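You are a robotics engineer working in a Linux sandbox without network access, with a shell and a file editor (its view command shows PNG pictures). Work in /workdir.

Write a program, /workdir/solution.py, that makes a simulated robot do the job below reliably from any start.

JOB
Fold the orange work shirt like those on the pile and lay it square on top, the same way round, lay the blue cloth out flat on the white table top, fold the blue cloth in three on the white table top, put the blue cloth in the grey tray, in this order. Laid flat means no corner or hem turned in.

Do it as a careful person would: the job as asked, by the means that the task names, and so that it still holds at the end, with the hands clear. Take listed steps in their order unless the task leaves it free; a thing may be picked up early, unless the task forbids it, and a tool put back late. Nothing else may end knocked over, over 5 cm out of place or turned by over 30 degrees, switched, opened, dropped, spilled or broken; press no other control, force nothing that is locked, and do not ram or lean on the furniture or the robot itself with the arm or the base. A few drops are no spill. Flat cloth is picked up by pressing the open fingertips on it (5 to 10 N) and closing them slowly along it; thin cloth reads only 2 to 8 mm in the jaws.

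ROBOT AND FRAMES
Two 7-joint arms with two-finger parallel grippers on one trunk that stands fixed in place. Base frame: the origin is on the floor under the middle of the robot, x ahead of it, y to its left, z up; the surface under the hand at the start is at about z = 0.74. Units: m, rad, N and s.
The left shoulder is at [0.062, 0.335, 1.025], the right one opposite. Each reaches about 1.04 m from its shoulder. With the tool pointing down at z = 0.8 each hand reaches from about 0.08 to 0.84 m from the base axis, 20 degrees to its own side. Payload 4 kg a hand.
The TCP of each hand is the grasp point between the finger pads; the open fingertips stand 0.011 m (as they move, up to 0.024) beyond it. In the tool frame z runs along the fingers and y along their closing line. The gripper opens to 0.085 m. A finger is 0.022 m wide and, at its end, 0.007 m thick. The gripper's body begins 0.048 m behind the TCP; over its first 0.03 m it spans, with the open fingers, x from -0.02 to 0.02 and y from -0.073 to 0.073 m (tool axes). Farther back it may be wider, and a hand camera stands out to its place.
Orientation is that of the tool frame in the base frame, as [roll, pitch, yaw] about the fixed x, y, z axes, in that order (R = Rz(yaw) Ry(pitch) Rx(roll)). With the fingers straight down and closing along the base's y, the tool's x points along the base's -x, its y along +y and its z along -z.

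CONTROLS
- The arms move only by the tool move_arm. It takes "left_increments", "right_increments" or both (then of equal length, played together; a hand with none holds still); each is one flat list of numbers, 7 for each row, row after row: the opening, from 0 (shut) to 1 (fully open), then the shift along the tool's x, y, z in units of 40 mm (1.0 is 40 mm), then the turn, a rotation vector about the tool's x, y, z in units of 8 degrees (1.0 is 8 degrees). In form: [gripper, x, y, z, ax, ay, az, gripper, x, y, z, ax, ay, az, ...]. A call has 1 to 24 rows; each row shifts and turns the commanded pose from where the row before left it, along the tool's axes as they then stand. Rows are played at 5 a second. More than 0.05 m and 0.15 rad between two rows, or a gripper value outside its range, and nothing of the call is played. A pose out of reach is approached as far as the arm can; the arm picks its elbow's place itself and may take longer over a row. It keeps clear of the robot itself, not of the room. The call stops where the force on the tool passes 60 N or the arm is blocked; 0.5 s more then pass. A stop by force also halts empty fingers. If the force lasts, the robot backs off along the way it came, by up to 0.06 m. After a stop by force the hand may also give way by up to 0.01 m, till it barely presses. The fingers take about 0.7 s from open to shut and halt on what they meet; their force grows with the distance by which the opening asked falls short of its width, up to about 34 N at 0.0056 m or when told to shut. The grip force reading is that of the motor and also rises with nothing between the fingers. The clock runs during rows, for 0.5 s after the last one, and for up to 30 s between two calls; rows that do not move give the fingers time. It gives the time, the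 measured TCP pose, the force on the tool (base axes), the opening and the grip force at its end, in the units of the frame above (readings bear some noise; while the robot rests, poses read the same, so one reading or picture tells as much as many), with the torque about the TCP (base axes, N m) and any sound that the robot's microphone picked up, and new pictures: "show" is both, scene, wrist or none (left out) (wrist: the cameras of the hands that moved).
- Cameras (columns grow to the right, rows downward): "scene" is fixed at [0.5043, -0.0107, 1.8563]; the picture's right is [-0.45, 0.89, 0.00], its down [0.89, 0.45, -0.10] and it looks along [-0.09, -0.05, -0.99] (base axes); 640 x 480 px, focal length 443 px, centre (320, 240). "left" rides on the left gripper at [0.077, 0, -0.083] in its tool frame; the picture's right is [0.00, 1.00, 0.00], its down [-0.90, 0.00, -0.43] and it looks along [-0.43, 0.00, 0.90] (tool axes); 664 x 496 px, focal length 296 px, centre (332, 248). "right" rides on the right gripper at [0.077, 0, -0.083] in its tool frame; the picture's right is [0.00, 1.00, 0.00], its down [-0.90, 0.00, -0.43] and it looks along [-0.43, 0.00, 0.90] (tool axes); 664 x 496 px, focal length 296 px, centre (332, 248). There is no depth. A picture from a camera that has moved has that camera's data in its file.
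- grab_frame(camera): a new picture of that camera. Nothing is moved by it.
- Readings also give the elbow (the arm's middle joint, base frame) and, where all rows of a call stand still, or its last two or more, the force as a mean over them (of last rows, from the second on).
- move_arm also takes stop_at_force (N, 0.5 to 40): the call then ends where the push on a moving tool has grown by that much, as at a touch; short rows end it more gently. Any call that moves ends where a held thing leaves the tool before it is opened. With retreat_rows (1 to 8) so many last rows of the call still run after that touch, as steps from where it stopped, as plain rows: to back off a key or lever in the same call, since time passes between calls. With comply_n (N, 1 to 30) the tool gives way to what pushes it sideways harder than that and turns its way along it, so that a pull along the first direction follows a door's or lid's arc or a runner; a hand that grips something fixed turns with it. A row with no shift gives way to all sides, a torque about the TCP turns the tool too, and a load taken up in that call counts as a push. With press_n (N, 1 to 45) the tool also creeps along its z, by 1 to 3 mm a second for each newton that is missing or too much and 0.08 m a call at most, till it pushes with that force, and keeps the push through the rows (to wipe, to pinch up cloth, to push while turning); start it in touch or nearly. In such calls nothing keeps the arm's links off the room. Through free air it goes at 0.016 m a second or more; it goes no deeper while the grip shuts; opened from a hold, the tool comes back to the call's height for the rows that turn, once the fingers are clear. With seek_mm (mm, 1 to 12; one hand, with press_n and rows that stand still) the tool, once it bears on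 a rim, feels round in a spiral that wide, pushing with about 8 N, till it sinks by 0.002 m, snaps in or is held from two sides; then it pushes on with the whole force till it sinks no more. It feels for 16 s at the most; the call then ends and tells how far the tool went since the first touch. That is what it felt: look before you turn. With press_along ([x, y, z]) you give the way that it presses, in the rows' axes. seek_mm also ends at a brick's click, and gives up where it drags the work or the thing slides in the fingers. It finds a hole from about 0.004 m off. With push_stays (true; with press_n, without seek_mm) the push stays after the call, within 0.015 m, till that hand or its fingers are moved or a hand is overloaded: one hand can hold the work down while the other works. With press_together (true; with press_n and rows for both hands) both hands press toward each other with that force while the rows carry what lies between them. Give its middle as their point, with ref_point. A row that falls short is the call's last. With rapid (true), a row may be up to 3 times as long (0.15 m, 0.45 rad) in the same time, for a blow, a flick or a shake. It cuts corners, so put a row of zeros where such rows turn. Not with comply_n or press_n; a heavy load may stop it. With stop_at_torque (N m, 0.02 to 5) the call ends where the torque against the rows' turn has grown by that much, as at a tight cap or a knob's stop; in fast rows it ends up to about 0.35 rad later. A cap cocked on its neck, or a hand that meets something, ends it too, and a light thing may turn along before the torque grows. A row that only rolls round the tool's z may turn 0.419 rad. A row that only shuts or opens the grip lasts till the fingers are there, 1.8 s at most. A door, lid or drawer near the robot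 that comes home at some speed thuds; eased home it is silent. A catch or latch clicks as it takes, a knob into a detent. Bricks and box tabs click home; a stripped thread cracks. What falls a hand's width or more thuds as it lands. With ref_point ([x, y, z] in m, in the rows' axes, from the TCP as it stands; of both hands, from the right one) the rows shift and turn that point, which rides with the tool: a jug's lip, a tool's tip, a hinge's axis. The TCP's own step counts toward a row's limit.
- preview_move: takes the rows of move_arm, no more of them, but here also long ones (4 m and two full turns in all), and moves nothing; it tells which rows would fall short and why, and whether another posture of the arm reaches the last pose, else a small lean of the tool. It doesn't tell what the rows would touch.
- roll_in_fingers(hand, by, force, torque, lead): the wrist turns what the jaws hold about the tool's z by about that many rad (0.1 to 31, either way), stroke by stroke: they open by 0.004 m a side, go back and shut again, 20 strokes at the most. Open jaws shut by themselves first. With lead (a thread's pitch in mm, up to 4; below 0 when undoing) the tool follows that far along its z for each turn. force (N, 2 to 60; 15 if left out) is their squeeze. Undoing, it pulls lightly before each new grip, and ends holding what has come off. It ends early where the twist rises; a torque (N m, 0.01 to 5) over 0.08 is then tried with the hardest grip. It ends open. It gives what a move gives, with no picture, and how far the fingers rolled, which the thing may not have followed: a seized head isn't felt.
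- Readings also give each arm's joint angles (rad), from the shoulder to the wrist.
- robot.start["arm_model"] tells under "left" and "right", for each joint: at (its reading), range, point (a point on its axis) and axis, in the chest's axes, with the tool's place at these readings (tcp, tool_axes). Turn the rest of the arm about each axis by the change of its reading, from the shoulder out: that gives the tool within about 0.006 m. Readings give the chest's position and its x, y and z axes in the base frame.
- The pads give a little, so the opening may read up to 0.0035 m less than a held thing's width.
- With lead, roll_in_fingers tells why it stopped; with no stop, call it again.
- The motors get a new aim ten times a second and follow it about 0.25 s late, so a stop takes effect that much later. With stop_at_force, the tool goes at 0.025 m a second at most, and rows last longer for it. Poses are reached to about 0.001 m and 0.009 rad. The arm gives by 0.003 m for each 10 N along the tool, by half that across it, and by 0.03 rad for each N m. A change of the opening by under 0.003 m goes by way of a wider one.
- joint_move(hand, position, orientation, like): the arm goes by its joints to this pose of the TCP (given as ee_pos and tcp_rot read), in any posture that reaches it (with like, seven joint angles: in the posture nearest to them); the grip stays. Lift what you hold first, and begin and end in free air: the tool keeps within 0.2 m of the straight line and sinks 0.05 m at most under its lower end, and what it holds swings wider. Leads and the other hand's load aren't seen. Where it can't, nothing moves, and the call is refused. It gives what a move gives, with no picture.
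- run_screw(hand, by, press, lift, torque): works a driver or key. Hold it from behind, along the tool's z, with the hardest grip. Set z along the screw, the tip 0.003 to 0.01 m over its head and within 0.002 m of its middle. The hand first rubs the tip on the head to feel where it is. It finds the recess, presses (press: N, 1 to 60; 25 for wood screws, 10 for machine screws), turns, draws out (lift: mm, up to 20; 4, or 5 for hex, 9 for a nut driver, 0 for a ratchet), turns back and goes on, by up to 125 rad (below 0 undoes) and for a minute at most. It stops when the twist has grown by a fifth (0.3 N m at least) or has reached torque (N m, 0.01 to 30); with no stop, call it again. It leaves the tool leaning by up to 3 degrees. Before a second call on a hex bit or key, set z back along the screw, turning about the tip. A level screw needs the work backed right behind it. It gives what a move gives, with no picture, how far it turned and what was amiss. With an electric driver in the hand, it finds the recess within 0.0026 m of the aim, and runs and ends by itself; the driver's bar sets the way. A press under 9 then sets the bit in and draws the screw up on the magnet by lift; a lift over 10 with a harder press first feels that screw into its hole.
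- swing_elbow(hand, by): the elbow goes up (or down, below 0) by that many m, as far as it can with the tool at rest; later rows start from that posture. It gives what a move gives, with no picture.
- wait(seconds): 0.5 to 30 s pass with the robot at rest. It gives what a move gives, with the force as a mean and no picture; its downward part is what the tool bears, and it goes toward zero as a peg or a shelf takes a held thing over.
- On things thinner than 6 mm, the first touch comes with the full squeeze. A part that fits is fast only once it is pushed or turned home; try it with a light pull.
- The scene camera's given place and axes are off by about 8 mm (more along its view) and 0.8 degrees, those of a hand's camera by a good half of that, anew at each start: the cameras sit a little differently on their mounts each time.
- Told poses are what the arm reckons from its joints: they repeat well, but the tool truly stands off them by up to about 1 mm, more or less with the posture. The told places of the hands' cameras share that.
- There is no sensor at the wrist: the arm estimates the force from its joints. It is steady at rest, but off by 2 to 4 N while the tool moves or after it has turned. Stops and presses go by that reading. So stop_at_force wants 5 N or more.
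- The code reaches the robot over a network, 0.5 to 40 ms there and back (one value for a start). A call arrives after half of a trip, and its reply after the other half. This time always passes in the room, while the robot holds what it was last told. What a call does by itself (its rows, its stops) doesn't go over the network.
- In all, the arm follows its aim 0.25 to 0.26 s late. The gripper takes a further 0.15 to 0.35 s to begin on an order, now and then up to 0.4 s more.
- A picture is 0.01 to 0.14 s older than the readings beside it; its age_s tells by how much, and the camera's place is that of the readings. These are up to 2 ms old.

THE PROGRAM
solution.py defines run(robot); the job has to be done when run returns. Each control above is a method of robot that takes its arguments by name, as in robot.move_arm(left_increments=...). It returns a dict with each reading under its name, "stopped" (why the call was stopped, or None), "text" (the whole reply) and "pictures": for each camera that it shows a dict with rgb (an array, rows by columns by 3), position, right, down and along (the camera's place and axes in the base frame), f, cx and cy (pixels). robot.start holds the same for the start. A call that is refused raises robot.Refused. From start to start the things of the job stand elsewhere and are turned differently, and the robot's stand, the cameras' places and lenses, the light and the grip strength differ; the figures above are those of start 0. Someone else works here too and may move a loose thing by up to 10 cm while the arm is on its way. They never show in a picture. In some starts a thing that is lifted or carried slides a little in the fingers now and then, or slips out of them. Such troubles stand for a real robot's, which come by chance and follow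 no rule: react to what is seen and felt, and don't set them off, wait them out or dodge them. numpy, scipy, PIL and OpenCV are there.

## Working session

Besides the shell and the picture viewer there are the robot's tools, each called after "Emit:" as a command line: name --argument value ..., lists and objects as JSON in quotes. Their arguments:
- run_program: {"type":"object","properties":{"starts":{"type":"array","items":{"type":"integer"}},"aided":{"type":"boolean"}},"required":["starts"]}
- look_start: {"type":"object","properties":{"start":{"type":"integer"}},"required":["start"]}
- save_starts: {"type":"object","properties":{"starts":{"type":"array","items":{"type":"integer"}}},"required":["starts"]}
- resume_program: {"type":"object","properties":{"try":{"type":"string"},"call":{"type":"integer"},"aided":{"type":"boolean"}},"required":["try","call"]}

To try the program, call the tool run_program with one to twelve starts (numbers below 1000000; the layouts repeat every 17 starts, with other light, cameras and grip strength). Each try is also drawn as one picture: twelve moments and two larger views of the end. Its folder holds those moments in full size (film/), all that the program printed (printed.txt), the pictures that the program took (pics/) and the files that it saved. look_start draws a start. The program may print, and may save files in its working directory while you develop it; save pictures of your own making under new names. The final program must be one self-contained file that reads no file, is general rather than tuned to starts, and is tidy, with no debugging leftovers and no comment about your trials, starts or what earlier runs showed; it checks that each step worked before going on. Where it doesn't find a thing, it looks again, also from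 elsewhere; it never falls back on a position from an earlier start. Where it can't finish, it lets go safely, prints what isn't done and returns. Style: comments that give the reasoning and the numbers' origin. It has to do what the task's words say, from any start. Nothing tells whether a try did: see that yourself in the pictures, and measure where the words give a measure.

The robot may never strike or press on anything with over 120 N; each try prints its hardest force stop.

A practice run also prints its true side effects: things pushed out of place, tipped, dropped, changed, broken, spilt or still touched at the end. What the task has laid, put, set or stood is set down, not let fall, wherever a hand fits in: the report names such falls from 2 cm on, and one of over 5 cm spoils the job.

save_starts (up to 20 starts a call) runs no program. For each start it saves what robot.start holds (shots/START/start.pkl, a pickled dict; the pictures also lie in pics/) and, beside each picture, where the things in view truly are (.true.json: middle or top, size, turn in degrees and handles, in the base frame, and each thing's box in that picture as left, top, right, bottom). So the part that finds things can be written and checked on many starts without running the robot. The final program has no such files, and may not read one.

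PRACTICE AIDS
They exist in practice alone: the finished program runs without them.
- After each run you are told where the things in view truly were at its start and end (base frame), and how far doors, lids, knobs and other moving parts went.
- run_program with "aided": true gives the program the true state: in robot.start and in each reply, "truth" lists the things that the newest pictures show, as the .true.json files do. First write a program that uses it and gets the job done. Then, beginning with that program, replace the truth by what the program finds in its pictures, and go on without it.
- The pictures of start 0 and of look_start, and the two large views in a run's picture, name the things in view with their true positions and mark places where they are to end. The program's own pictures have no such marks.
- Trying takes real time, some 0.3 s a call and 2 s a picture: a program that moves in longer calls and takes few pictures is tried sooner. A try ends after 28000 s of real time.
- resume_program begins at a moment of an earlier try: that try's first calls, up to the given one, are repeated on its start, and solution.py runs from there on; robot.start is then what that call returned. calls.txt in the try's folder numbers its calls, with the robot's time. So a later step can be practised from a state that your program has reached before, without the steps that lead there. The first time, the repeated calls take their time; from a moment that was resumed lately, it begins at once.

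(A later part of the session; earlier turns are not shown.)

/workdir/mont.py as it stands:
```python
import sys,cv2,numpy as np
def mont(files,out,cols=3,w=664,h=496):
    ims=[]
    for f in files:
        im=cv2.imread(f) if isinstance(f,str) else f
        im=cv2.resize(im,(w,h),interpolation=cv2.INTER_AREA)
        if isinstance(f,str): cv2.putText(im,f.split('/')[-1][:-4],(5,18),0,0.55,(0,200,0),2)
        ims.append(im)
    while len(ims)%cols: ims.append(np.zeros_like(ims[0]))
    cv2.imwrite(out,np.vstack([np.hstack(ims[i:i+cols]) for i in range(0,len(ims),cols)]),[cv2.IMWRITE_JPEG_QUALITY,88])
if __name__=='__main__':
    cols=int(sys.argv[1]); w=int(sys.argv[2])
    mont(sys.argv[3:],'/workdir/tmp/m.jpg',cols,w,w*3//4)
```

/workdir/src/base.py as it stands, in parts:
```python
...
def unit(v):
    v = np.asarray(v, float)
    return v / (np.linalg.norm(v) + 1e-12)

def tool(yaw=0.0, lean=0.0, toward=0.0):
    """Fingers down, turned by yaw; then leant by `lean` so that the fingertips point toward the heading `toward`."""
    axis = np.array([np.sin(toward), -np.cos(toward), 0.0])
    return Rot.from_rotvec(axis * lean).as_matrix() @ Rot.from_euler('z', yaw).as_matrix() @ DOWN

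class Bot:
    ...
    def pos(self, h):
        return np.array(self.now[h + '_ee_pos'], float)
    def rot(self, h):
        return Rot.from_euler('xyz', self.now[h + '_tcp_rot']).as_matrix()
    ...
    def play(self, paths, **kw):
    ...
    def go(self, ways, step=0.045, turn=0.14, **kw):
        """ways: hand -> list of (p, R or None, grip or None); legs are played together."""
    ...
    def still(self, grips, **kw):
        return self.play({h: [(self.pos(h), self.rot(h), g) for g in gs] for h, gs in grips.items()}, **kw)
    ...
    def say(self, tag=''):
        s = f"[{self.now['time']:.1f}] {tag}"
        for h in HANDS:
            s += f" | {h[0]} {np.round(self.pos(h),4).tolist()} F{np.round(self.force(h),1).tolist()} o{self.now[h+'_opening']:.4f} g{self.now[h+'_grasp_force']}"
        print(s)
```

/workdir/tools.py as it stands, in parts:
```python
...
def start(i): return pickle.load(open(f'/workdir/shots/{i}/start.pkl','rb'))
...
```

View /workdir/tmp/m.jpg

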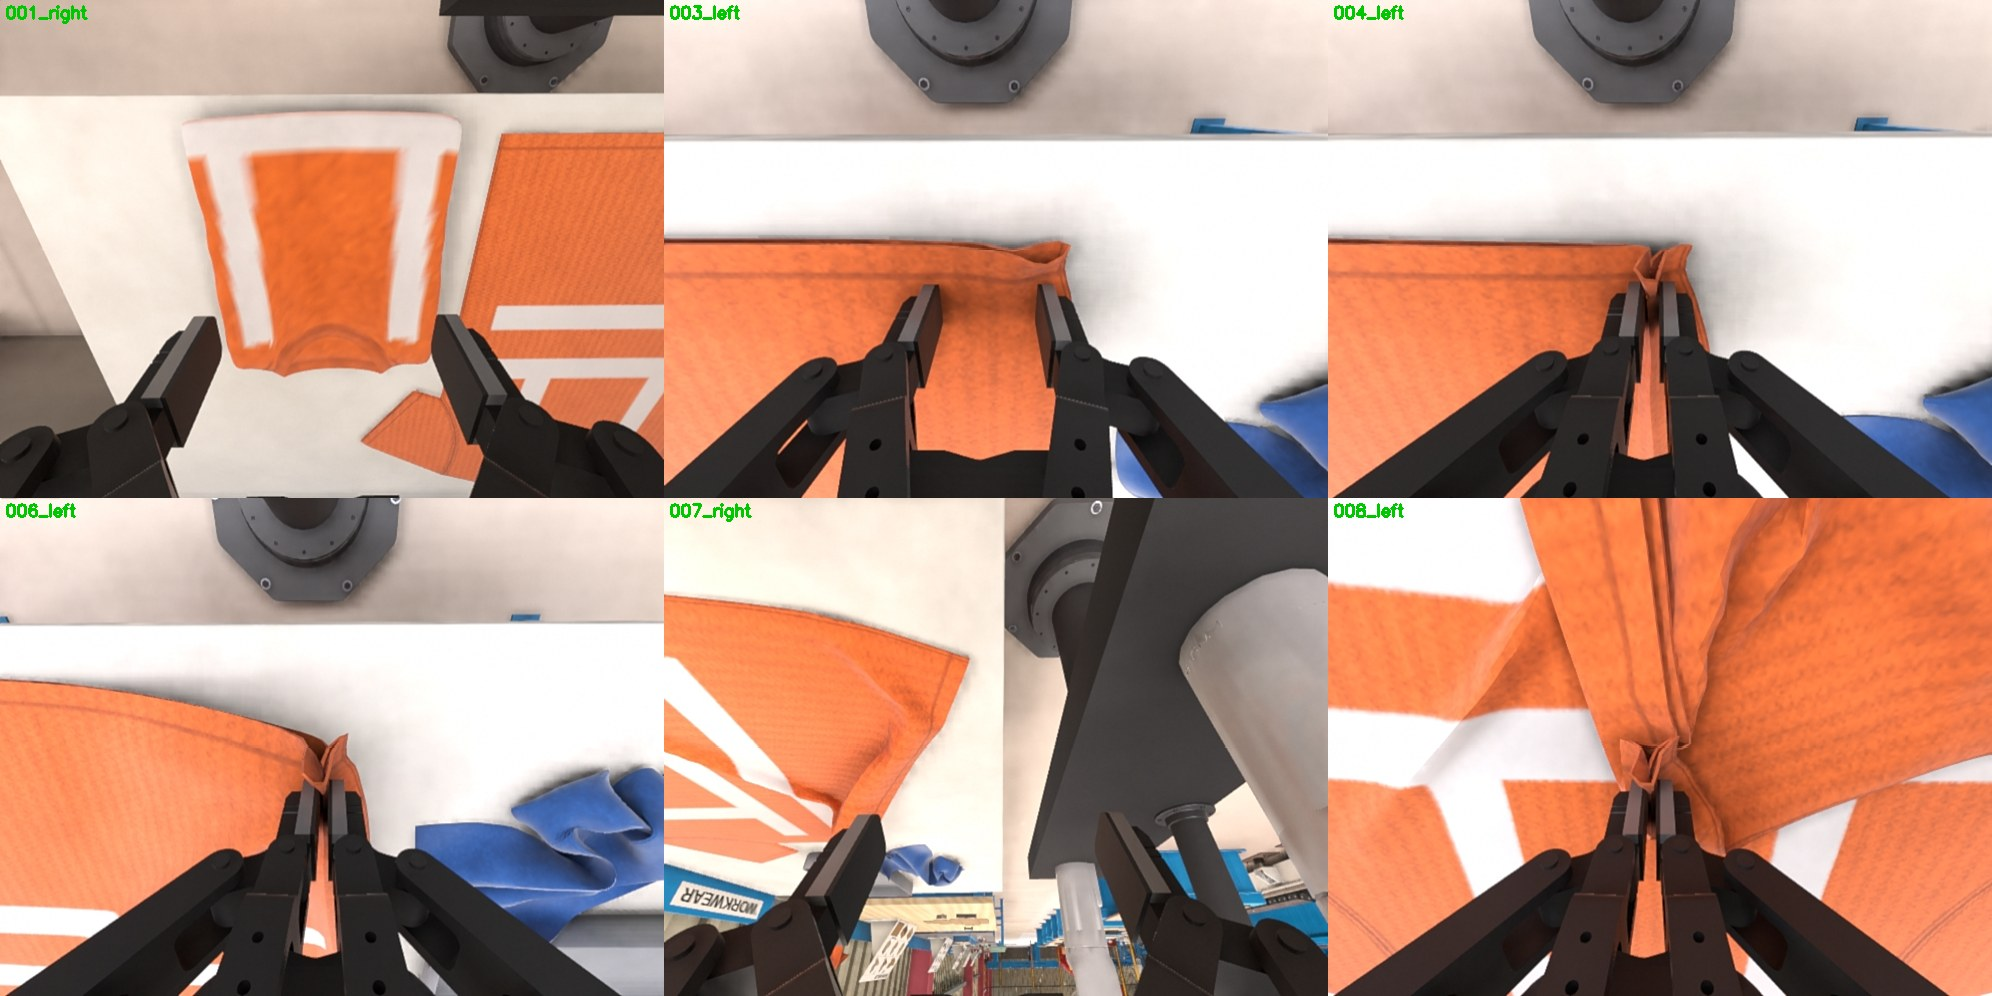

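```bash
cd /workdir; cat >> src/base.py <<'EOF'

TABLE = 0.74
TIP = 0.023
SHOULDER = {'left': np.array([0.06, 0.33, 1.025]), 'right': np.array([0.06, -0.33, 1.025])}
UP = np.array([0, 0, 1.0])

def V(*a):
    return np.array(a, float)

def reachable(h, tip, R, limit=0.715):
    return np.linalg.norm(tip - (0.31 + TIP) * R[:, 2] - SHOULDER[h]) <= limit

def at(h, tip, yaw=0.0, lean=0.0, toward=0.0, grip=None, level=False):
    """Pose with the fingertips at tip; leant further, away from the shoulder, if the reach asks for it."""
    tip = np.asarray(tip, float)
    R0 = tool(yaw, lean, toward)
    out = tip - SHOULDER[h]
    axis = unit(np.cross(UP, -out) * 1.0)
    axis = unit(np.cross(-UP, out))
    if level:
        axis = R0[:, 1] * np.sign(R0[:, 1] @ axis)
    for a in np.arange(0, 1.5, 0.02):
        R = Rot.from_rotvec(axis * a).as_matrix() @ R0
        if reachable(h, tip, R):
            break
    return tip - TIP * R[:, 2], R, grip

def tip_of(b, h):
    return b.pos(h) + TIP * b.rot(h)[:, 2]

def pinch(b, spots, opening=0.5, press=7, z=TABLE, rows=8, show='none'):
    """spots: hand -> (xy, yaw)"""
    ways = {}
    for h, (xy, yaw) in spots.items():
        p, R, _ = at(h, V(xy[0], xy[1], z), yaw, level=True)
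        lift = 0.011 * abs(R[2, 0])
        ways[h] = [at(h, V(xy[0], xy[1], z + 0.09), yaw, grip=opening, level=True), (p + UP * (lift + 0.006), R, opening)]
    b.go(ways)
    b.say('above')
    h0 = list(spots)[0]
    groups = [list(spots)] if all(b.rot(h)[2, 2] < -0.97 for h in spots) else [[h] for h in spots]
    for hs in groups:
        along = [float(v) for v in b.rot(hs[0]).T @ -UP] if len(hs) == 1 else [0, 0, 1]
        paths = {}
        for h in hs:
            gs = [opening] * 5 + list(np.linspace(opening, 0, rows + 1)[1:]) + [0] * 3
            paths[h] = [(b.pos(h) + b.rot(h)[:, 0] * 0.0002 * (k % 2), b.rot(h), g) for k, g in enumerate(gs)]
        b.play(paths, press_n=press, press_along=along, show=show)
        b.say('pinched')
EOF
cat > src/e2.py <<'EOF'
def run(robot):
    b = Bot(robot)
    T = {t['name']: t for t in robot.start['truth']}
    sh = T['orange work shirt']; hx = sh['own_corners'][0][0]; cy = sh['neck'][1]
    key = (round(hx, 3), round(cy, 2))
    t0 = time.time()
    L, Rr = 'left', 'right'
    Z = TABLE
    def away():
        b.go({L: [at(L, tip_of(b, L) + UP * 0.1), at(L, V(0.35, 0.45, 1.0))], Rr: [at(Rr, tip_of(b, Rr) + UP * 0.1), at(Rr, V(0.4, -0.65, 1.0))]}, show='scene')
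        b.say('away')
    if key == (0.278, -0.15):   # long mountain fold
        y = cy + 0.143
        pinch(b, {L: ((hx + 0.025, y), 0), Rr: ((hx + 0.625, y), 0)}, show='wrist')
        def both(dy, z1, z2, lean=0):
            return at(L, V(hx + 0.025, y + dy, Z + z1), 0), at(Rr, V(hx + 0.625, y + dy, Z + z2), 0, level=True)
        def seq(ws, **kw):
            w = [both(*a) for a in ws]
            b.go({L: [a[0] for a in w], Rr: [a[1] for a in w]}, **kw); b.say('seq')
        seq([(-0.02, 0.1, 0.1), (-0.1, 0.22, 0.24), (-0.2, 0.24, 0.27)], step=0.03, show='both')
        seq([(-0.2, 0.20, 0.22), (-0.1, 0.11, 0.12)], step=0.025, show='both')
        seq([(-0.03, 0.04, 0.04), (0.02, 0.015, 0.015)], step=0.025, show='both')
        b.still({L: [0.4], Rr: [0.4]})
        away()
    elif key == (0.228, -0.2):  # half fold
        x = hx + 0.34
        pinch(b, {L: ((x, cy + 0.23), -np.pi / 2), Rr: ((x, cy - 0.23), np.pi / 2)}, show='wrist')
        def seq(ws, **kw):
            b.go({L: [at(L, V(a, cy + 0.23, Z + z), -np.pi / 2) for a, z in ws], Rr: [at(Rr, V(a, cy - 0.23, Z + z), np.pi / 2) for a, z in ws]}, **kw); b.say('seq')
        seq([(x, 0.2), (x + 0.03, 0.37)], step=0.035, show='both')
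        seq([(x + 0.1, 0.36), (x + 0.06, 0.3), (x - 0.1, 0.15)], step=0.03, show='both')
        seq([(x - 0.24, 0.04), (x - 0.29, 0.015)], step=0.03, show='both')
        b.still({L: [0.4], Rr: [0.4]})
        away()
        pinch(b, {Rr: ((x - 0.275, cy), np.pi / 2)}, opening=0.6, show='wrist')
        b.go({Rr: [at(Rr, V(x - 0.2, cy, Z + 0.2), np.pi / 2)], L: [at(L, V(0.45, 0.2, 0.9), np.pi / 2, 0.9, -np.pi / 2)]}, show='both'); b.say()
    elif key == (0.228, -0.15):  # valley folds
        pinch(b, {L: ((hx + 0.49, cy + 0.31), 0), Rr: ((hx + 0.025, cy - 0.225), 0)}, show='wrist')
        b.go({L: [at(L, V(hx + 0.49, cy + 0.27, Z + 0.08)), at(L, V(hx + 0.49, cy + 0.14, Z + 0.13)), at(L, V(hx + 0.49, cy + 0.03, Z + 0.08)), at(L, V(hx + 0.49, cy - 0.02, Z + 0.02))],
              Rr: [at(Rr, V(hx + 0.025, cy - 0.21, Z + 0.04)), at(Rr, V(hx + 0.025, cy - 0.143, Z + 0.07)), at(Rr, V(hx + 0.025, cy - 0.08, Z + 0.04)), at(Rr, V(hx + 0.025, cy - 0.06, Z + 0.015))]}, step=0.03, show='both')
        b.still({L: [0.4], Rr: [0.4]})
        away()
        pinch(b, {Rr: ((hx + 0.64, cy - 0.11), 0)}, show='wrist')
        b.go({Rr: [at(Rr, V(hx + 0.55, cy - 0.11, Z + 0.15)), at(Rr, V(hx + 0.25, cy - 0.11, Z + 0.15)), at(Rr, V(hx + 0.15, cy - 0.11, Z + 0.03))]}, show='both')
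        b.still({Rr: [0.4]})
        away()
    else:
        c = np.array(T['blue cloth']['own_corners']); mid = np.array(T['blue cloth']['centre'])
        a, d = c[3][:2], c[2][:2]
        a2, d2 = a + 0.022 * unit(mid[:2] - a), d + 0.022 * unit(mid[:2] - d)
        pinch(b, {L: (a2, 0)}, opening=0.4, show='wrist')
        b.go({L: [at(L, V(a2[0] - 0.03, a2[1] + 0.08, Z + 0.06))]}, show='both')
        pinch(b, {Rr: (d2, np.pi / 2)}, opening=0.4, show='wrist')
        b.go({L: [at(L, V(0.45, 0.25, Z + 0.25)), at(L, V(0.55, 0.12, Z + 0.36))], Rr: [at(Rr, V(0.4, 0.03, Z + 0.25), np.pi / 2), at(Rr, V(0.55, -0.12, Z + 0.36), np.pi / 2)]}, show='both')
        b.say('up'); print(b.now['truth'])
        b.go({L: [at(L, V(0.55, 0.12, Z + 0.25)), at(L, V(0.3, 0.12, Z + 0.02))], Rr: [at(Rr, V(0.55, -0.12, Z + 0.25), np.pi / 2), at(Rr, V(0.3, -0.12, Z + 0.02), np.pi / 2)]}, step=0.03, show='both')
        b.still({L: [0.4], Rr: [0.4]})
        away()
    print('real', time.time() - t0)
    print(b.now['truth'])
EOF
cat src/base.py src/e2.py > solution.py
```

```text
(no output)
```

Emit:
run_program --starts '[1,5,14,2]' --aided true

```text
start 1: the program ran to its end; ended at 39 s after 8 calls; force stops 0; side effects: none; picture: runs/004_start1/film.png
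truly, at the start (base frame, m): orange work shirt middle [0.645, -0.15, 0.742], its own corners (two of the hem, then the upper outer ends) [[0.278, 0.099, 0.742], [0.278, -0.399, 0.742], [0.827, -0.512, 0.741], [0.827, 0.212, 0.741]], the middle of its top edge [0.959, -0.15, 0.742], 100% lying open; blue cloth middle [0.418, 0.257, 0.754], its own corners [[0.337, 0.332, 0.742], [0.384, 0.255, 0.741], [0.396, 0.134, 0.741], [0.492, 0.234, 0.787]], 39% lying open; white table top top [0.63, -0.15, 0.74], turned -90.0 degrees; wash tray top [0.58, 0.33, 0.744], turned -90.0 degrees; grey tray middle [0.58, 0.33, 0.757], turned -90.0 degrees
truly, at the end (base frame, m): orange work shirt middle [0.648, -0.153, 0.745], its own corners (two of the hem, then the upper outer ends) [[0.281, -0.067, 0.742], [0.284, -0.344, 0.742], [0.827, -0.465, 0.741], [0.829, -0.166, 0.741]], the middle of its top edge [0.959, -0.106, 0.742], 76% lying open; blue cloth middle [0.418, 0.257, 0.754], its own corners [[0.337, 0.332, 0.742], [0.384, 0.255, 0.741], [0.396, 0.134, 0.741], [0.492, 0.234, 0.787]], 39% lying open; white table top top [0.63, -0.15, 0.74], turned -90.0 degrees; wash tray top [0.58, 0.33, 0.744], turned -90.0 degrees; folded orange work shirt middle [0.437, -0.586, 0.769], turned -89.0 degrees; folded orange work shirt middle [0.455, -0.593, 0.749], turned -91.0 degrees; grey tray middle [0.58, 0.33, 0.757], turned -90.0 degrees
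[3.9] above | l [0.3044, -0.0064, 0.7691] F[-0.8, 0.9, -1.5] o0.0425 g0.1 | r [0.8883, -0.0065, 0.7694] F[0.0, 1.2, 1.1] o0.0419 g0.0
[13.8] pinched | l [0.3045, -0.0091, 0.7661] F[-1.1, 1.4, 7.3] o0.0065 g3.7 | r [0.8884, -0.0067, 0.7698] F[1.8, -1.5, 0.9] o0.0419 g0.0
[22.6] pinched | l [0.3044, -0.009, 0.7661] F[0.2, 1.3, 6.7] o0.0065 g4.0 | r [0.8899, -0.006, 0.7673] F[-0.6, -1.1, 7.4] o0.0059 g3.0
[26.7] seq | l [0.3036, -0.2051, 0.9992] F[-0.7, 0.8, -2.1] o0.0040 g22.0 | r [0.8893, -0.2064, 1.023] F[0.1, 0.5, -0.8] o0.0032 g22.3
[29.8] seq | l [0.3028, -0.1081, 0.8729] F[-1.6, -0.4, -1.9] o0.0040 g23.0 | r [0.8898, -0.1081, 0.8765] F[-0.1, 0.7, -0.1] o0.0032 g22.5
[32.1] seq | l [0.3035, 0.0137, 0.7785] F[-0.8, 0.9, -1.4] o0.0040 g22.4 | r [0.8877, 0.0133, 0.7747] F[0.8, -1.0, 0.8] o0.0032 g22.2
[39.2] away | l [0.3511, 0.45, 1.0233] F[-0.4, 1.0, -2.4] o0.0340 g0.1 | r [0.4013, -0.6489, 1.0246] F[0.0, -0.2, -0.6] o0.0344 g0.0
real 276.21414279937744
[{'name': 'orange work shirt', 'centre': [0.648, -0.153, 0.745], 'corners': [[0.939, 0.026, 0.745], [0.284, 0.023, 0.753], [0.284, -0.344, 0.742], [0.817, -0.475, 0.742]], 'top_z': 0.764, 'own_corners': [[0.281, -0.067, 0.742], [0.284, -0.344, 0.742], [0.827, -0.465, 0.741], [0.829, -0.166, 0.741]], 'lies_open': 0.76, 'neck': [0.959, -0.106, 0.742]}, {'name': 'blue cloth', 'centre': [0.418, 0.257, 0.754], 'corners': [[0.416, 0.355, 0.744], [0.337, 0.332, 0.742], [0.396, 0.134, 0.741], [0.504, 0.202, 0.756]], 'top_z': 0.794, 'own_corners': [[0.337, 0.332, 0.742], [0.384, 0.255, 0.741], [0.396, 0.134, 0.741], [0.492, 0.234, 0.787]], 'lies_open': 0.39}, {'name': 'white table top', 'top': [0.63, -0.15, 0.74], 'size': [1.58, 0.76], 'yaw': -90.0}, {'name': 'wash tray', 'top': [0.58, 0.33, 0.744], 'size': [0.324, 0.144], 'yaw':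 -90.0}, {'name': 'folded orange work shirt', 'centre': [0.437, -0.586, 0.769], 'size': [0.286, 0.372, 0.02], 'yaw': -89.0, 'tilt': 0, 'foot_top_z': [0.76, 0.779]}, {'name': 'folded orange work shirt', 'centre': [0.455, -0.593, 0.749], 'size': [0.286, 0.372, 0.02], 'yaw': -91.0, 'tilt': 0, 'foot_top_z': [0.736, 0.762]}, {'name': 'grey tray', 'centre': [0.58, 0.33, 0.757], 'size': [0.33, 0.15, 0.035], 'yaw': -90.0, 'tilt': 0, 'foot_top_z': [0.74, 0.775]}]

start 5: the program ran to its end; ended at 34 s after 10 calls; force stops 0; side effects: wash shirt is still touched; picture: runs/004_start5/film.png
truly, at the start (base frame, m): orange work shirt middle [0.595, -0.2, 0.742], its own corners (two of the hem, then the upper outer ends) [[0.228, 0.049, 0.742], [0.228, -0.449, 0.742], [0.777, -0.562, 0.741], [0.777, 0.162, 0.741]], the middle of its top edge [0.909, -0.2, 0.742], 100% lying open; blue cloth middle [0.369, 0.207, 0.753], its own corners [[0.287, 0.282, 0.742], [0.334, 0.205, 0.741], [0.346, 0.084, 0.741], [0.502, 0.187, 0.741]], 43% lying open; white table top top [0.58, -0.2, 0.74], turned -90.0 degrees; wash tray top [0.64, 0.294, 0.744], turned -1.0 degrees; grey tray middle [0.64, 0.294, 0.757], turned -1.0 degrees
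truly, at the end (base frame, m): orange work shirt middle [0.589, -0.202, 0.772], its own corners (two of the hem, then the upper outer ends) [[0.283, -0.169, 0.742], [0.291, -0.215, 0.742], [0.749, -0.556, 0.741], [0.741, 0.155, 0.741]], the middle of its top edge [0.886, -0.2, 0.742], 78% lying open; blue cloth middle [0.369, 0.207, 0.753], its own corners [[0.287, 0.282, 0.742], [0.334, 0.205, 0.741], [0.346, 0.084, 0.741], [0.502, 0.187, 0.741]], 43% lying open; white table top top [0.58, -0.2, 0.74], turned -90.0 degrees; wash tray top [0.64, 0.294, 0.744], turned -1.0 degrees; grey tray middle [0.64, 0.294, 0.757], turned -1.0 degrees
[2.6] above | l [0.5441, 0.0954, 0.8937] F[2.4, -1.1, -0.1] o0.0572 g0.0 | r [0.5341, -0.3549, 0.911] F[-3.9, -0.1, 1.8] o0.0568 g0.1
[6.9] pinched | l [0.5434, 0.0955, 0.8642] F[3.1, -2.0, 1.2] o0.0000 g15.2 | r [0.5344, -0.3543, 0.8776] F[-3.5, 0.8, 2.0] o0.0000 g16.1
[7.8] seq | l [0.5479, 0.0824, 0.8833] F[3.4, -1.0, -0.5] o0.0000 g15.8 | r [0.5344, -0.3552, 0.8786] F[-4.4, 0.4, 1.2] o0.0000 g16.4
[8.7] seq | l [0.5594, 0.0771, 0.9071] F[4.4, -0.8, 0.2] o0.0000 g16.1 | r [0.5345, -0.3553, 0.8805] F[-3.2, 0.7, 1.3] o0.0000 g16.8
[9.4] seq | l [0.5339, 0.0729, 0.8956] F[4.0, -1.0, 1.5] o0.0000 g15.8 | r [0.5173, -0.3598, 0.8755] F[-5.0, -1.6, -0.7] o0.0000 g15.9
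[15.9] away | l [0.3499, 0.4479, 1.0244] F[-0.2, -0.6, 1.3] o0.0341 g0.1 | r [0.4009, -0.6495, 1.0226] F[-2.6, -2.0, 0.6] o0.0341 g0.1
[20.0] above | l [0.3502, 0.4471, 1.0243] F[0.7, -0.8, 0.4] o0.0341 g0.2 | r [0.295, -0.1982, 0.7719] F[-3.8, -0.8, -0.2] o0.0513 g0.0
[30.3] pinched | l [0.3501, 0.4472, 1.0243] F[-0.1, -0.4, 0.5] o0.0341 g0.2 | r [0.2959, -0.1979, 0.7666] F[-3.6, 0.3, 7.2] o0.0077 g6.5
[34.2]  | l [0.4498, 0.2183, 0.9142] F[-4.9, 0.5, 2.7] o0.0341 g0.0 | r [0.3658, -0.201, 0.96] F[-2.0, 0.4, 0.0] o0.0077 g5.9
real 117.45238709449768
[{'name': 'orange work shirt', 'centre': [0.589, -0.202, 0.772], 'corners': [[0.721, 0.172, 0.743], [0.284, -0.127, 0.741], [0.729, -0.574, 0.742], [0.909, -0.277, 0.742]], 'top_z': 0.947, 'own_corners': [[0.283, -0.169, 0.742], [0.291, -0.215, 0.742], [0.749, -0.556, 0.741], [0.741, 0.155, 0.741]], 'lies_open': 0.78, 'neck': [0.886, -0.2, 0.742]}, {'name': 'blue cloth', 'centre': [0.369, 0.207, 0.753], 'corners': [[0.366, 0.305, 0.744], [0.287, 0.282, 0.742], [0.346, 0.084, 0.741], [0.502, 0.187, 0.741]], 'top_z': 0.794, 'own_corners': [[0.287, 0.282, 0.742], [0.334, 0.205, 0.741], [0.346, 0.084, 0.741], [0.502, 0.187, 0.741]], 'lies_open': 0.43}, {'name': 'white table top', 'top': [0.58, -0.2, 0.74], 'size': [1.58, 0.76], 'yaw': -90.0}, {'name': 'wash tray', 'top': [0.64, 0.294, 0.744], 'size': [0.324, 0.144], 'yaw': -1.0}, {'name': 'grey tray', 'centre': [0.64, 0.294, 0.757], 'size': [0.33, 0.15, 0.035], 'yaw': -1.0, 'tilt': 0, 'foot_top_z': [0.74, 0.775]}]

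start 14: the program ran to its end; ended at 26 s after 10 calls; force stops 0; side effects: none; picture: runs/004_start14/film.png
truly, at the start (base frame, m): orange work shirt middle [0.595, -0.15, 0.742], its own corners (two of the hem, then the upper outer ends) [[0.228, 0.099, 0.742], [0.228, -0.399, 0.742], [0.777, -0.512, 0.741], [0.777, 0.212, 0.741]], the middle of its top edge [0.909, -0.15, 0.742], 100% lying open; blue cloth middle [0.369, 0.257, 0.753], its own corners [[0.287, 0.332, 0.742], [0.334, 0.255, 0.741], [0.346, 0.134, 0.741], [0.502, 0.237, 0.741]], 43% lying open; white table top top [0.58, -0.15, 0.74], turned -90.0 degrees; wash tray top [0.677, 0.355, 0.744], turned -176.0 degrees; grey tray middle [0.677, 0.355, 0.757], turned -176.0 degrees
truly, at the end (base frame, m): orange work shirt middle [0.463, -0.174, 0.747], its own corners (two of the hem, then the upper outer ends) [[0.239, 0.099, 0.742], [0.222, -0.397, 0.742], [0.572, -0.314, 0.753], [0.72, -0.026, 0.741]], the middle of its top edge [0.445, -0.276, 0.757], 57% lying open; blue cloth middle [0.369, 0.257, 0.753], its own corners [[0.287, 0.332, 0.742], [0.334, 0.255, 0.741], [0.346, 0.134, 0.741], [0.502, 0.237, 0.741]], 43% lying open; white table top top [0.58, -0.15, 0.74], turned -90.0 degrees; wash tray top [0.677, 0.355, 0.744], turned -176.0 degrees; grey tray middle [0.677, 0.355, 0.757], turned -176.0 degrees; folded orange work shirt middle [0.387, -0.586, 0.769], turned -89.0 degrees; folded orange work shirt middle [0.405, -0.593, 0.749], turned -91.0 degrees
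[4.8] above | l [0.7174, 0.1591, 0.811] F[-0.4, -1.1, -0.3] o0.0428 g0.2 | r [0.2534, -0.3749, 0.8414] F[1.0, 0.7, 1.5] o0.0428 g0.0
[7.2] pinched | l [0.7176, 0.1597, 0.7893] F[1.2, -1.6, -0.4] o0.0376 g0.1 | r [0.2546, -0.3752, 0.8368] F[1.9, 0.1, 2.6] o0.0372 g0.1
[11.6] away | l [0.7172, 0.1473, 0.898] F[0.6, -0.4, 0.8] o0.0340 g0.1 | r [0.2545, -0.3745, 0.9369] F[0.9, -0.4, 0.6] o0.0340 g0.0
[15.6] above | l [0.7168, 0.1465, 0.8987] F[1.0, -0.6, -0.9] o0.0340 g0.1 | r [0.862, -0.2595, 0.772] F[1.6, 0.0, -0.1] o0.0428 g0.0
[20.3] pinched | l [0.7167, 0.1465, 0.8988] F[1.0, -0.2, 0.0] o0.0340 g0.1 | r [0.8632, -0.2595, 0.7687] F[0.3, 1.7, 6.9] o0.0044 g39.9
[26.4] away | l [0.7146, 0.1452, 0.9534] F[1.4, -0.7, 0.5] o0.0340 g0.1 | r [0.3761, -0.2604, 0.8563] F[0.6, 0.5, -0.9] o0.0344 g0.1
real 104.42368149757385
[{'name': 'orange work shirt', 'centre': [0.463, -0.174, 0.747], 'corners': [[0.239, 0.099, 0.742], [0.222, -0.397, 0.742], [0.537, -0.436, 0.744], [0.73, 0.0, 0.743]], 'top_z': 0.787, 'own_corners': [[0.239, 0.099, 0.742], [0.222, -0.397, 0.742], [0.572, -0.314, 0.753], [0.72, -0.026, 0.741]], 'lies_open': 0.57, 'neck': [0.445, -0.276, 0.757]}, {'name': 'blue cloth', 'centre': [0.369, 0.257, 0.753], 'corners': [[0.366, 0.355, 0.744], [0.287, 0.332, 0.742], [0.346, 0.134, 0.741], [0.502, 0.237, 0.741]], 'top_z': 0.794, 'own_corners': [[0.287, 0.332, 0.742], [0.334, 0.255, 0.741], [0.346, 0.134, 0.741], [0.502, 0.237, 0.741]], 'lies_open': 0.43}, {'name': 'white table top', 'top': [0.58, -0.15, 0.74], 'size': [1.58, 0.76], 'yaw': -90.0}, {'name': 'wash tray', 'top': [0.677, 0.355, 0.744], 'size': [0.324, 0.144], 'yaw': -176.0}, {'name': 'grey tray', 'centre': [0.677, 0.355, 0.757], 'size': [0.33, 0.15, 0.035], 'yaw': -176.0, 'tilt': 0, 'foot_top_z': [0.74, 0.775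]}, {'name': 'folded orange work shirt', 'centre': [0.387, -0.586, 0.769], 'size': [0.286, 0.372, 0.02], 'yaw': -89.0, 'tilt': 0, 'foot_top_z': [0.76, 0.779]}, {'name': 'folded orange work shirt', 'centre': [0.405, -0.593, 0.749], 'size': [0.286, 0.372, 0.02], 'yaw': -91.0, 'tilt': 0, 'foot_top_z': [0.736, 0.762]}]

start 2: the program ran to its end; ended at 29 s after 10 calls; force stops 0; side effects: none; picture: runs/004_start2/film.png
truly, at the start (base frame, m): orange work shirt middle [0.595, -0.25, 0.742], its own corners (two of the hem, then the upper outer ends) [[0.228, -0.001, 0.742], [0.228, -0.499, 0.742], [0.777, -0.612, 0.741], [0.777, 0.112, 0.741]], the middle of its top edge [0.909, -0.25, 0.742], 100% lying open; blue cloth middle [0.369, 0.157, 0.753], its own corners [[0.287, 0.232, 0.742], [0.334, 0.155, 0.741], [0.346, 0.034, 0.741], [0.502, 0.137, 0.741]], 43% lying open; white table top top [0.58, -0.25, 0.74], turned -90.0 degrees; wash tray top [0.591, 0.444, 0.744], turned -172.0 degrees; grey tray middle [0.591, 0.444, 0.757], turned -172.0 degrees
truly, at the end (base frame, m): orange work shirt middle [0.595, -0.25, 0.742], its own corners (two of the hem, then the upper outer ends) [[0.231, -0.001, 0.742], [0.228, -0.499, 0.742], [0.777, -0.612, 0.741], [0.777, 0.112, 0.741]], the middle of its top edge [0.909, -0.25, 0.742], 100% lying open; blue cloth middle [0.426, 0.043, 0.761], its own corners [[0.342, 0.071, 0.741], [0.437, 0.054, 0.754], [0.467, -0.046, 0.745], [0.489, 0.053, 0.741]], 24% lying open; white table top top [0.58, -0.25, 0.74], turned -90.0 degrees; wash tray top [0.591, 0.444, 0.744], turned -172.0 degrees; folded orange work shirt middle [0.387, -0.686, 0.769], turned -89.0 degrees; grey tray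 middle [0.591, 0.444, 0.757], turned -172.0 degrees
2.3, -1.5, 0.4] o0.0000 g29.8 | r [0.3499, 0.056, 0.7678] F[2.0, -0.3, 6.5] o0.0064 g36.5
[19.7] up | l [0.4673, 0.2286, 1.0311] F[-2.4, -0.6, 0.6] o0.0000 g29.2 | r [0.4213, 0.0077, 1.025] F[1.7, 2.6, 0.1] o0.0020 g37.2
[{'name': 'orange work shirt', 'centre': [0.595, -0.25, 0.742], 'corners': [[0.768, 0.122, 0.742], [0.228, -0.001, 0.742], [0.228, -0.499, 0.742], [0.768, -0.622, 0.742]], 'top_z': 0.747, 'own_corners': [[0.228, -0.001, 0.742], [0.228, -0.499, 0.742], [0.777, -0.612, 0.741], [0.777, 0.112, 0.741]], 'lies_open': 1.0, 'neck': [0.909, -0.25, 0.742]}, {'name': 'blue cloth', 'centre': [0.421, 0.037, 0.862], 'corners': [[0.47, 0.109, 0.789], [0.342, 0.074, 0.741], [0.357, -0.013, 0.768], [0.493, 0.036, 0.786]], 'top_z': 1.014, 'own_corners': [[0.342, 0.074, 0.741], [0.44, 0.049, 0.813], [0.421, -0.009, 0.993], [0.493, 0.036, 0.786]], 'lies_open': 0.19}, {'name': 'white table top', 'top': [0.58, -0.25, 0.74], 'size': [1.58, 0.76], 'yaw': -90.0}, {'name': 'wash tray', 'top': [0.591, 0.444, 0.744], 'size': [0.324, 0.144], 'yaw': -172.0}, {'name': 'grey tray', 'centre': [0.591, 0.444, 0.757], 'size': [0.33, 0.15, 0.035], 'yaw': -172.0, 'tilt': 0, 'foot_top_z': [0.74, 0.775]}]
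[29.2] away | l [0.3505, 0.4498, 1.0229] F[-1.5, 0.0, -0.1] o0.0339 g0.1 | r [0.4008, -0.6496, 1.0257] F[-0.1, -0.2, -0.3] o0.0339 g0.2
real 88.22121095657349
[{'name': 'orange work shirt', 'centre': [0.595, -0.25, 0.742], 'corners': [[0.768, 0.122, 0.742], [0.231, -0.001, 0.742], [0.228, -0.499, 0.742], [0.768, -0.622, 0.742]], 'top_z': 0.746, 'own_corners': [[0.231, -0.001, 0.742], [0.228, -0.499, 0.742], [0.777, -0.612, 0.741], [0.777, 0.112, 0.741]], 'lies_open': 1.0, 'neck': [0.909, -0.25, 0.742]}, {'name': 'blue cloth', 'centre': [0.426, 0.043, 0.761], 'corners': [[0.342, 0.071, 0.741], [0.339, -0.012, 0.748], [0.48, -0.049, 0.754], [0.464, 0.111, 0.741]], 'top_z': 0.807, 'own_corners': [[0.342, 0.071, 0.741], [0.437, 0.054, 0.754], [0.467, -0.046, 0.745], [0.489, 0.053, 0.741]], 'lies_open': 0.24}, {'name': 'white table top', 'top': [0.58, -0.25, 0.74], 'size': [1.58, 0.76], 'yaw': -90.0}, {'name': 'wash tray', 'top': [0.591, 0.444, 0.744], 'size': [0.324, 0.144], 'yaw': -172.0}, {'name': 'folded orange work shirt', 'centre': [0.387, -0.686, 0.769], 'size': [0.286, 0.372, 0.02], 'yaw': -89.0, 'tilt': 0, 'foot_top_z': [0.76, 0.779]}, {'name': 'grey tray', 'centre': [0.591, 0.444, 0.757], 'size': [0.33, 0.15, 0.035], 'yaw': -172.0, 'tilt': 0, 'foot_top_z': [0.74, 0.775]}]
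```

```bash
cd /workdir; for d in runs/00[4-7]*; do echo $d; cut -c1-260 $d/printed.txt; done
```

```text
runs/004_start1
[3.9] above | l [0.3044, -0.0064, 0.7691] F[-0.8, 0.9, -1.5] o0.0425 g0.1 | r [0.8883, -0.0065, 0.7694] F[0.0, 1.2, 1.1] o0.0419 g0.0
[13.8] pinched | l [0.3045, -0.0091, 0.7661] F[-1.1, 1.4, 7.3] o0.0065 g3.7 | r [0.8884, -0.0067, 0.7698] F[1.8, -1.5, 0.9] o0.0419 g0.0
[22.6] pinched | l [0.3044, -0.009, 0.7661] F[0.2, 1.3, 6.7] o0.0065 g4.0 | r [0.8899, -0.006, 0.7673] F[-0.6, -1.1, 7.4] o0.0059 g3.0
[26.7] seq | l [0.3036, -0.2051, 0.9992] F[-0.7, 0.8, -2.1] o0.0040 g22.0 | r [0.8893, -0.2064, 1.023] F[0.1, 0.5, -0.8] o0.0032 g22.3
[29.8] seq | l [0.3028, -0.1081, 0.8729] F[-1.6, -0.4, -1.9] o0.0040 g23.0 | r [0.8898, -0.1081, 0.8765] F[-0.1, 0.7, -0.1] o0.0032 g22.5
[32.1] seq | l [0.3035, 0.0137, 0.7785] F[-0.8, 0.9, -1.4] o0.0040 g22.4 | r [0.8877, 0.0133, 0.7747] F[0.8, -1.0, 0.8] o0.0032 g22.2
[39.2] away | l [0.3511, 0.45, 1.0233] F[-0.4, 1.0, -2.4] o0.0340 g0.1 | r [0.4013, -0.6489, 1.0246] F[0.0, -0.2, -0.6] o0.0344 g0.0
real 276.21414279937744
[{'name': 'orange work shirt', 'centre': [0.648, -0.153, 0.745], 'corners': [[0.939, 0.026, 0.745], [0.284, 0.023, 0.753], [0.284, -0.344, 0.742], [0.817, -0.475, 0.742]], 'top_z': 0.764, 'own_corners': [[0.281, -0.067, 0.742], [0.284, -0.344, 0.742], [0.827, 
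runs/004_start14
[4.8] above | l [0.7174, 0.1591, 0.811] F[-0.4, -1.1, -0.3] o0.0428 g0.2 | r [0.2534, -0.3749, 0.8414] F[1.0, 0.7, 1.5] o0.0428 g0.0
[7.2] pinched | l [0.7176, 0.1597, 0.7893] F[1.2, -1.6, -0.4] o0.0376 g0.1 | r [0.2546, -0.3752, 0.8368] F[1.9, 0.1, 2.6] o0.0372 g0.1
[11.6] away | l [0.7172, 0.1473, 0.898] F[0.6, -0.4, 0.8] o0.0340 g0.1 | r [0.2545, -0.3745, 0.9369] F[0.9, -0.4, 0.6] o0.0340 g0.0
[15.6] above | l [0.7168, 0.1465, 0.8987] F[1.0, -0.6, -0.9] o0.0340 g0.1 | r [0.862, -0.2595, 0.772] F[1.6, 0.0, -0.1] o0.0428 g0.0
[20.3] pinched | l [0.7167, 0.1465, 0.8988] F[1.0, -0.2, 0.0] o0.0340 g0.1 | r [0.8632, -0.2595, 0.7687] F[0.3, 1.7, 6.9] o0.0044 g39.9
[26.4] away | l [0.7146, 0.1452, 0.9534] F[1.4, -0.7, 0.5] o0.0340 g0.1 | r [0.3761, -0.2604, 0.8563] F[0.6, 0.5, -0.9] o0.0344 g0.1
real 104.42368149757385
[{'name': 'orange work shirt', 'centre': [0.463, -0.174, 0.747], 'corners': [[0.239, 0.099, 0.742], [0.222, -0.397, 0.742], [0.537, -0.436, 0.744], [0.73, 0.0, 0.743]], 'top_z': 0.787, 'own_corners': [[0.239, 0.099, 0.742], [0.222, -0.397, 0.742], [0.572, -0.3
runs/004_start2
[1.8] above | l [0.4801, 0.14, 0.7688] F[-1.0, -0.4, 0.6] o0.0345 g0.0 | r [0.4311, -0.1593, 1.0695] F[0.1, 0.1, 0.3] o0.0853 g0.0
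[7.3] pinched | l [0.481, 0.1401, 0.7653] F[-0.6, -1.0, 6.3] o0.0000 g29.5 | r [0.4311, -0.1594, 1.0695] F[1.2, 0.4, -0.6] o0.0853 g0.0
[12.0] above | l [0.4493, 0.2204, 0.8203] F[-1.9, -0.5, 0.3] o0.0000 g29.0 | r [0.3498, 0.0555, 0.7693] F[1.7, 2.6, 0.5] o0.0345 g0.0
[17.7] pinched | l [0.4492, 0.2203, 0.8204] F[-2.3, -1.5, 0.4] o0.0000 g29.8 | r [0.3499, 0.056, 0.7678] F[2.0, -0.3, 6.5] o0.0064 g36.5
[19.7] up | l [0.4673, 0.2286, 1.0311] F[-2.4, -0.6, 0.6] o0.0000 g29.2 | r [0.4213, 0.0077, 1.025] F[1.7, 2.6, 0.1] o0.0020 g37.2
[{'name': 'orange work shirt', 'centre': [0.595, -0.25, 0.742], 'corners': [[0.768, 0.122, 0.742], [0.228, -0.001, 0.742], [0.228, -0.499, 0.742], [0.768, -0.622, 0.742]], 'top_z': 0.747, 'own_corners': [[0.228, -0.001, 0.742], [0.228, -0.499, 0.742], [0.777, 
[29.2] away | l [0.3505, 0.4498, 1.0229] F[-1.5, 0.0, -0.1] o0.0339 g0.1 | r [0.4008, -0.6496, 1.0257] F[-0.1, -0.2, -0.3] o0.0339 g0.2
real 88.22121095657349
[{'name': 'orange work shirt', 'centre': [0.595, -0.25, 0.742], 'corners': [[0.768, 0.122, 0.742], [0.231, -0.001, 0.742], [0.228, -0.499, 0.742], [0.768, -0.622, 0.742]], 'top_z': 0.746, 'own_corners': [[0.231, -0.001, 0.742], [0.228, -0.499, 0.742], [0.777, 
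runs/004_start5
[2.6] above | l [0.5441, 0.0954, 0.8937] F[2.4, -1.1, -0.1] o0.0572 g0.0 | r [0.5341, -0.3549, 0.911] F[-3.9, -0.1, 1.8] o0.0568 g0.1
[6.9] pinched | l [0.5434, 0.0955, 0.8642] F[3.1, -2.0, 1.2] o0.0000 g15.2 | r [0.5344, -0.3543, 0.8776] F[-3.5, 0.8, 2.0] o0.0000 g16.1
[7.8] seq | l [0.5479, 0.0824, 0.8833] F[3.4, -1.0, -0.5] o0.0000 g15.8 | r [0.5344, -0.3552, 0.8786] F[-4.4, 0.4, 1.2] o0.0000 g16.4
[8.7] seq | l [0.5594, 0.0771, 0.9071] F[4.4, -0.8, 0.2] o0.0000 g16.1 | r [0.5345, -0.3553, 0.8805] F[-3.2, 0.7, 1.3] o0.0000 g16.8
[9.4] seq | l [0.5339, 0.0729, 0.8956] F[4.0, -1.0, 1.5] o0.0000 g15.8 | r [0.5173, -0.3598, 0.8755] F[-5.0, -1.6, -0.7] o0.0000 g15.9
[15.9] away | l [0.3499, 0.4479, 1.0244] F[-0.2, -0.6, 1.3] o0.0341 g0.1 | r [0.4009, -0.6495, 1.0226] F[-2.6, -2.0, 0.6] o0.0341 g0.1
[20.0] above | l [0.3502, 0.4471, 1.0243] F[0.7, -0.8, 0.4] o0.0341 g0.2 | r [0.295, -0.1982, 0.7719] F[-3.8, -0.8, -0.2] o0.0513 g0.0
[30.3] pinched | l [0.3501, 0.4472, 1.0243] F[-0.1, -0.4, 0.5] o0.0341 g0.2 | r [0.2959, -0.1979, 0.7666] F[-3.6, 0.3, 7.2] o0.0077 g6.5
[34.2]  | l [0.4498, 0.2183, 0.9142] F[-4.9, 0.5, 2.7] o0.0341 g0.0 | r [0.3658, -0.201, 0.96] F[-2.0, 0.4, 0.0] o0.0077 g5.9
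real 117.45238709449768
[{'name': 'orange work shirt', 'centre': [0.589, -0.202, 0.772], 'corners': [[0.721, 0.172, 0.743], [0.284, -0.127, 0.741], [0.729, -0.574, 0.742], [0.909, -0.277, 0.742]], 'top_z': 0.947, 'own_corners': [[0.283, -0.169, 0.742], [0.291, -0.215, 0.742], [0.749,
```

```bash
cd /workdir; ls runs/004_start1/pics/*.png | xargs -n1 basename | tr '\n' ' '; cd runs/004_start1/pics; python3 ../../../mont.py 3 600 $(ls *_scene.png | tail -4) $(ls *_left.png | tail -3|head -1) $(ls *_right.png | tail -3|head -1) $(ls *_left.png | tail -1) $(ls *_right.png | tail -1) ../../004_start14/film/11*.png
```

```text
000_left.png 000_right.png 000_scene.png 002_left.png 004_right.png 006_left.png 006_right.png 006_scene.png 007_left.png 007_right.png 007_scene.png 008_left.png 008_right.png 008_scene.png 010_scene.png 
```

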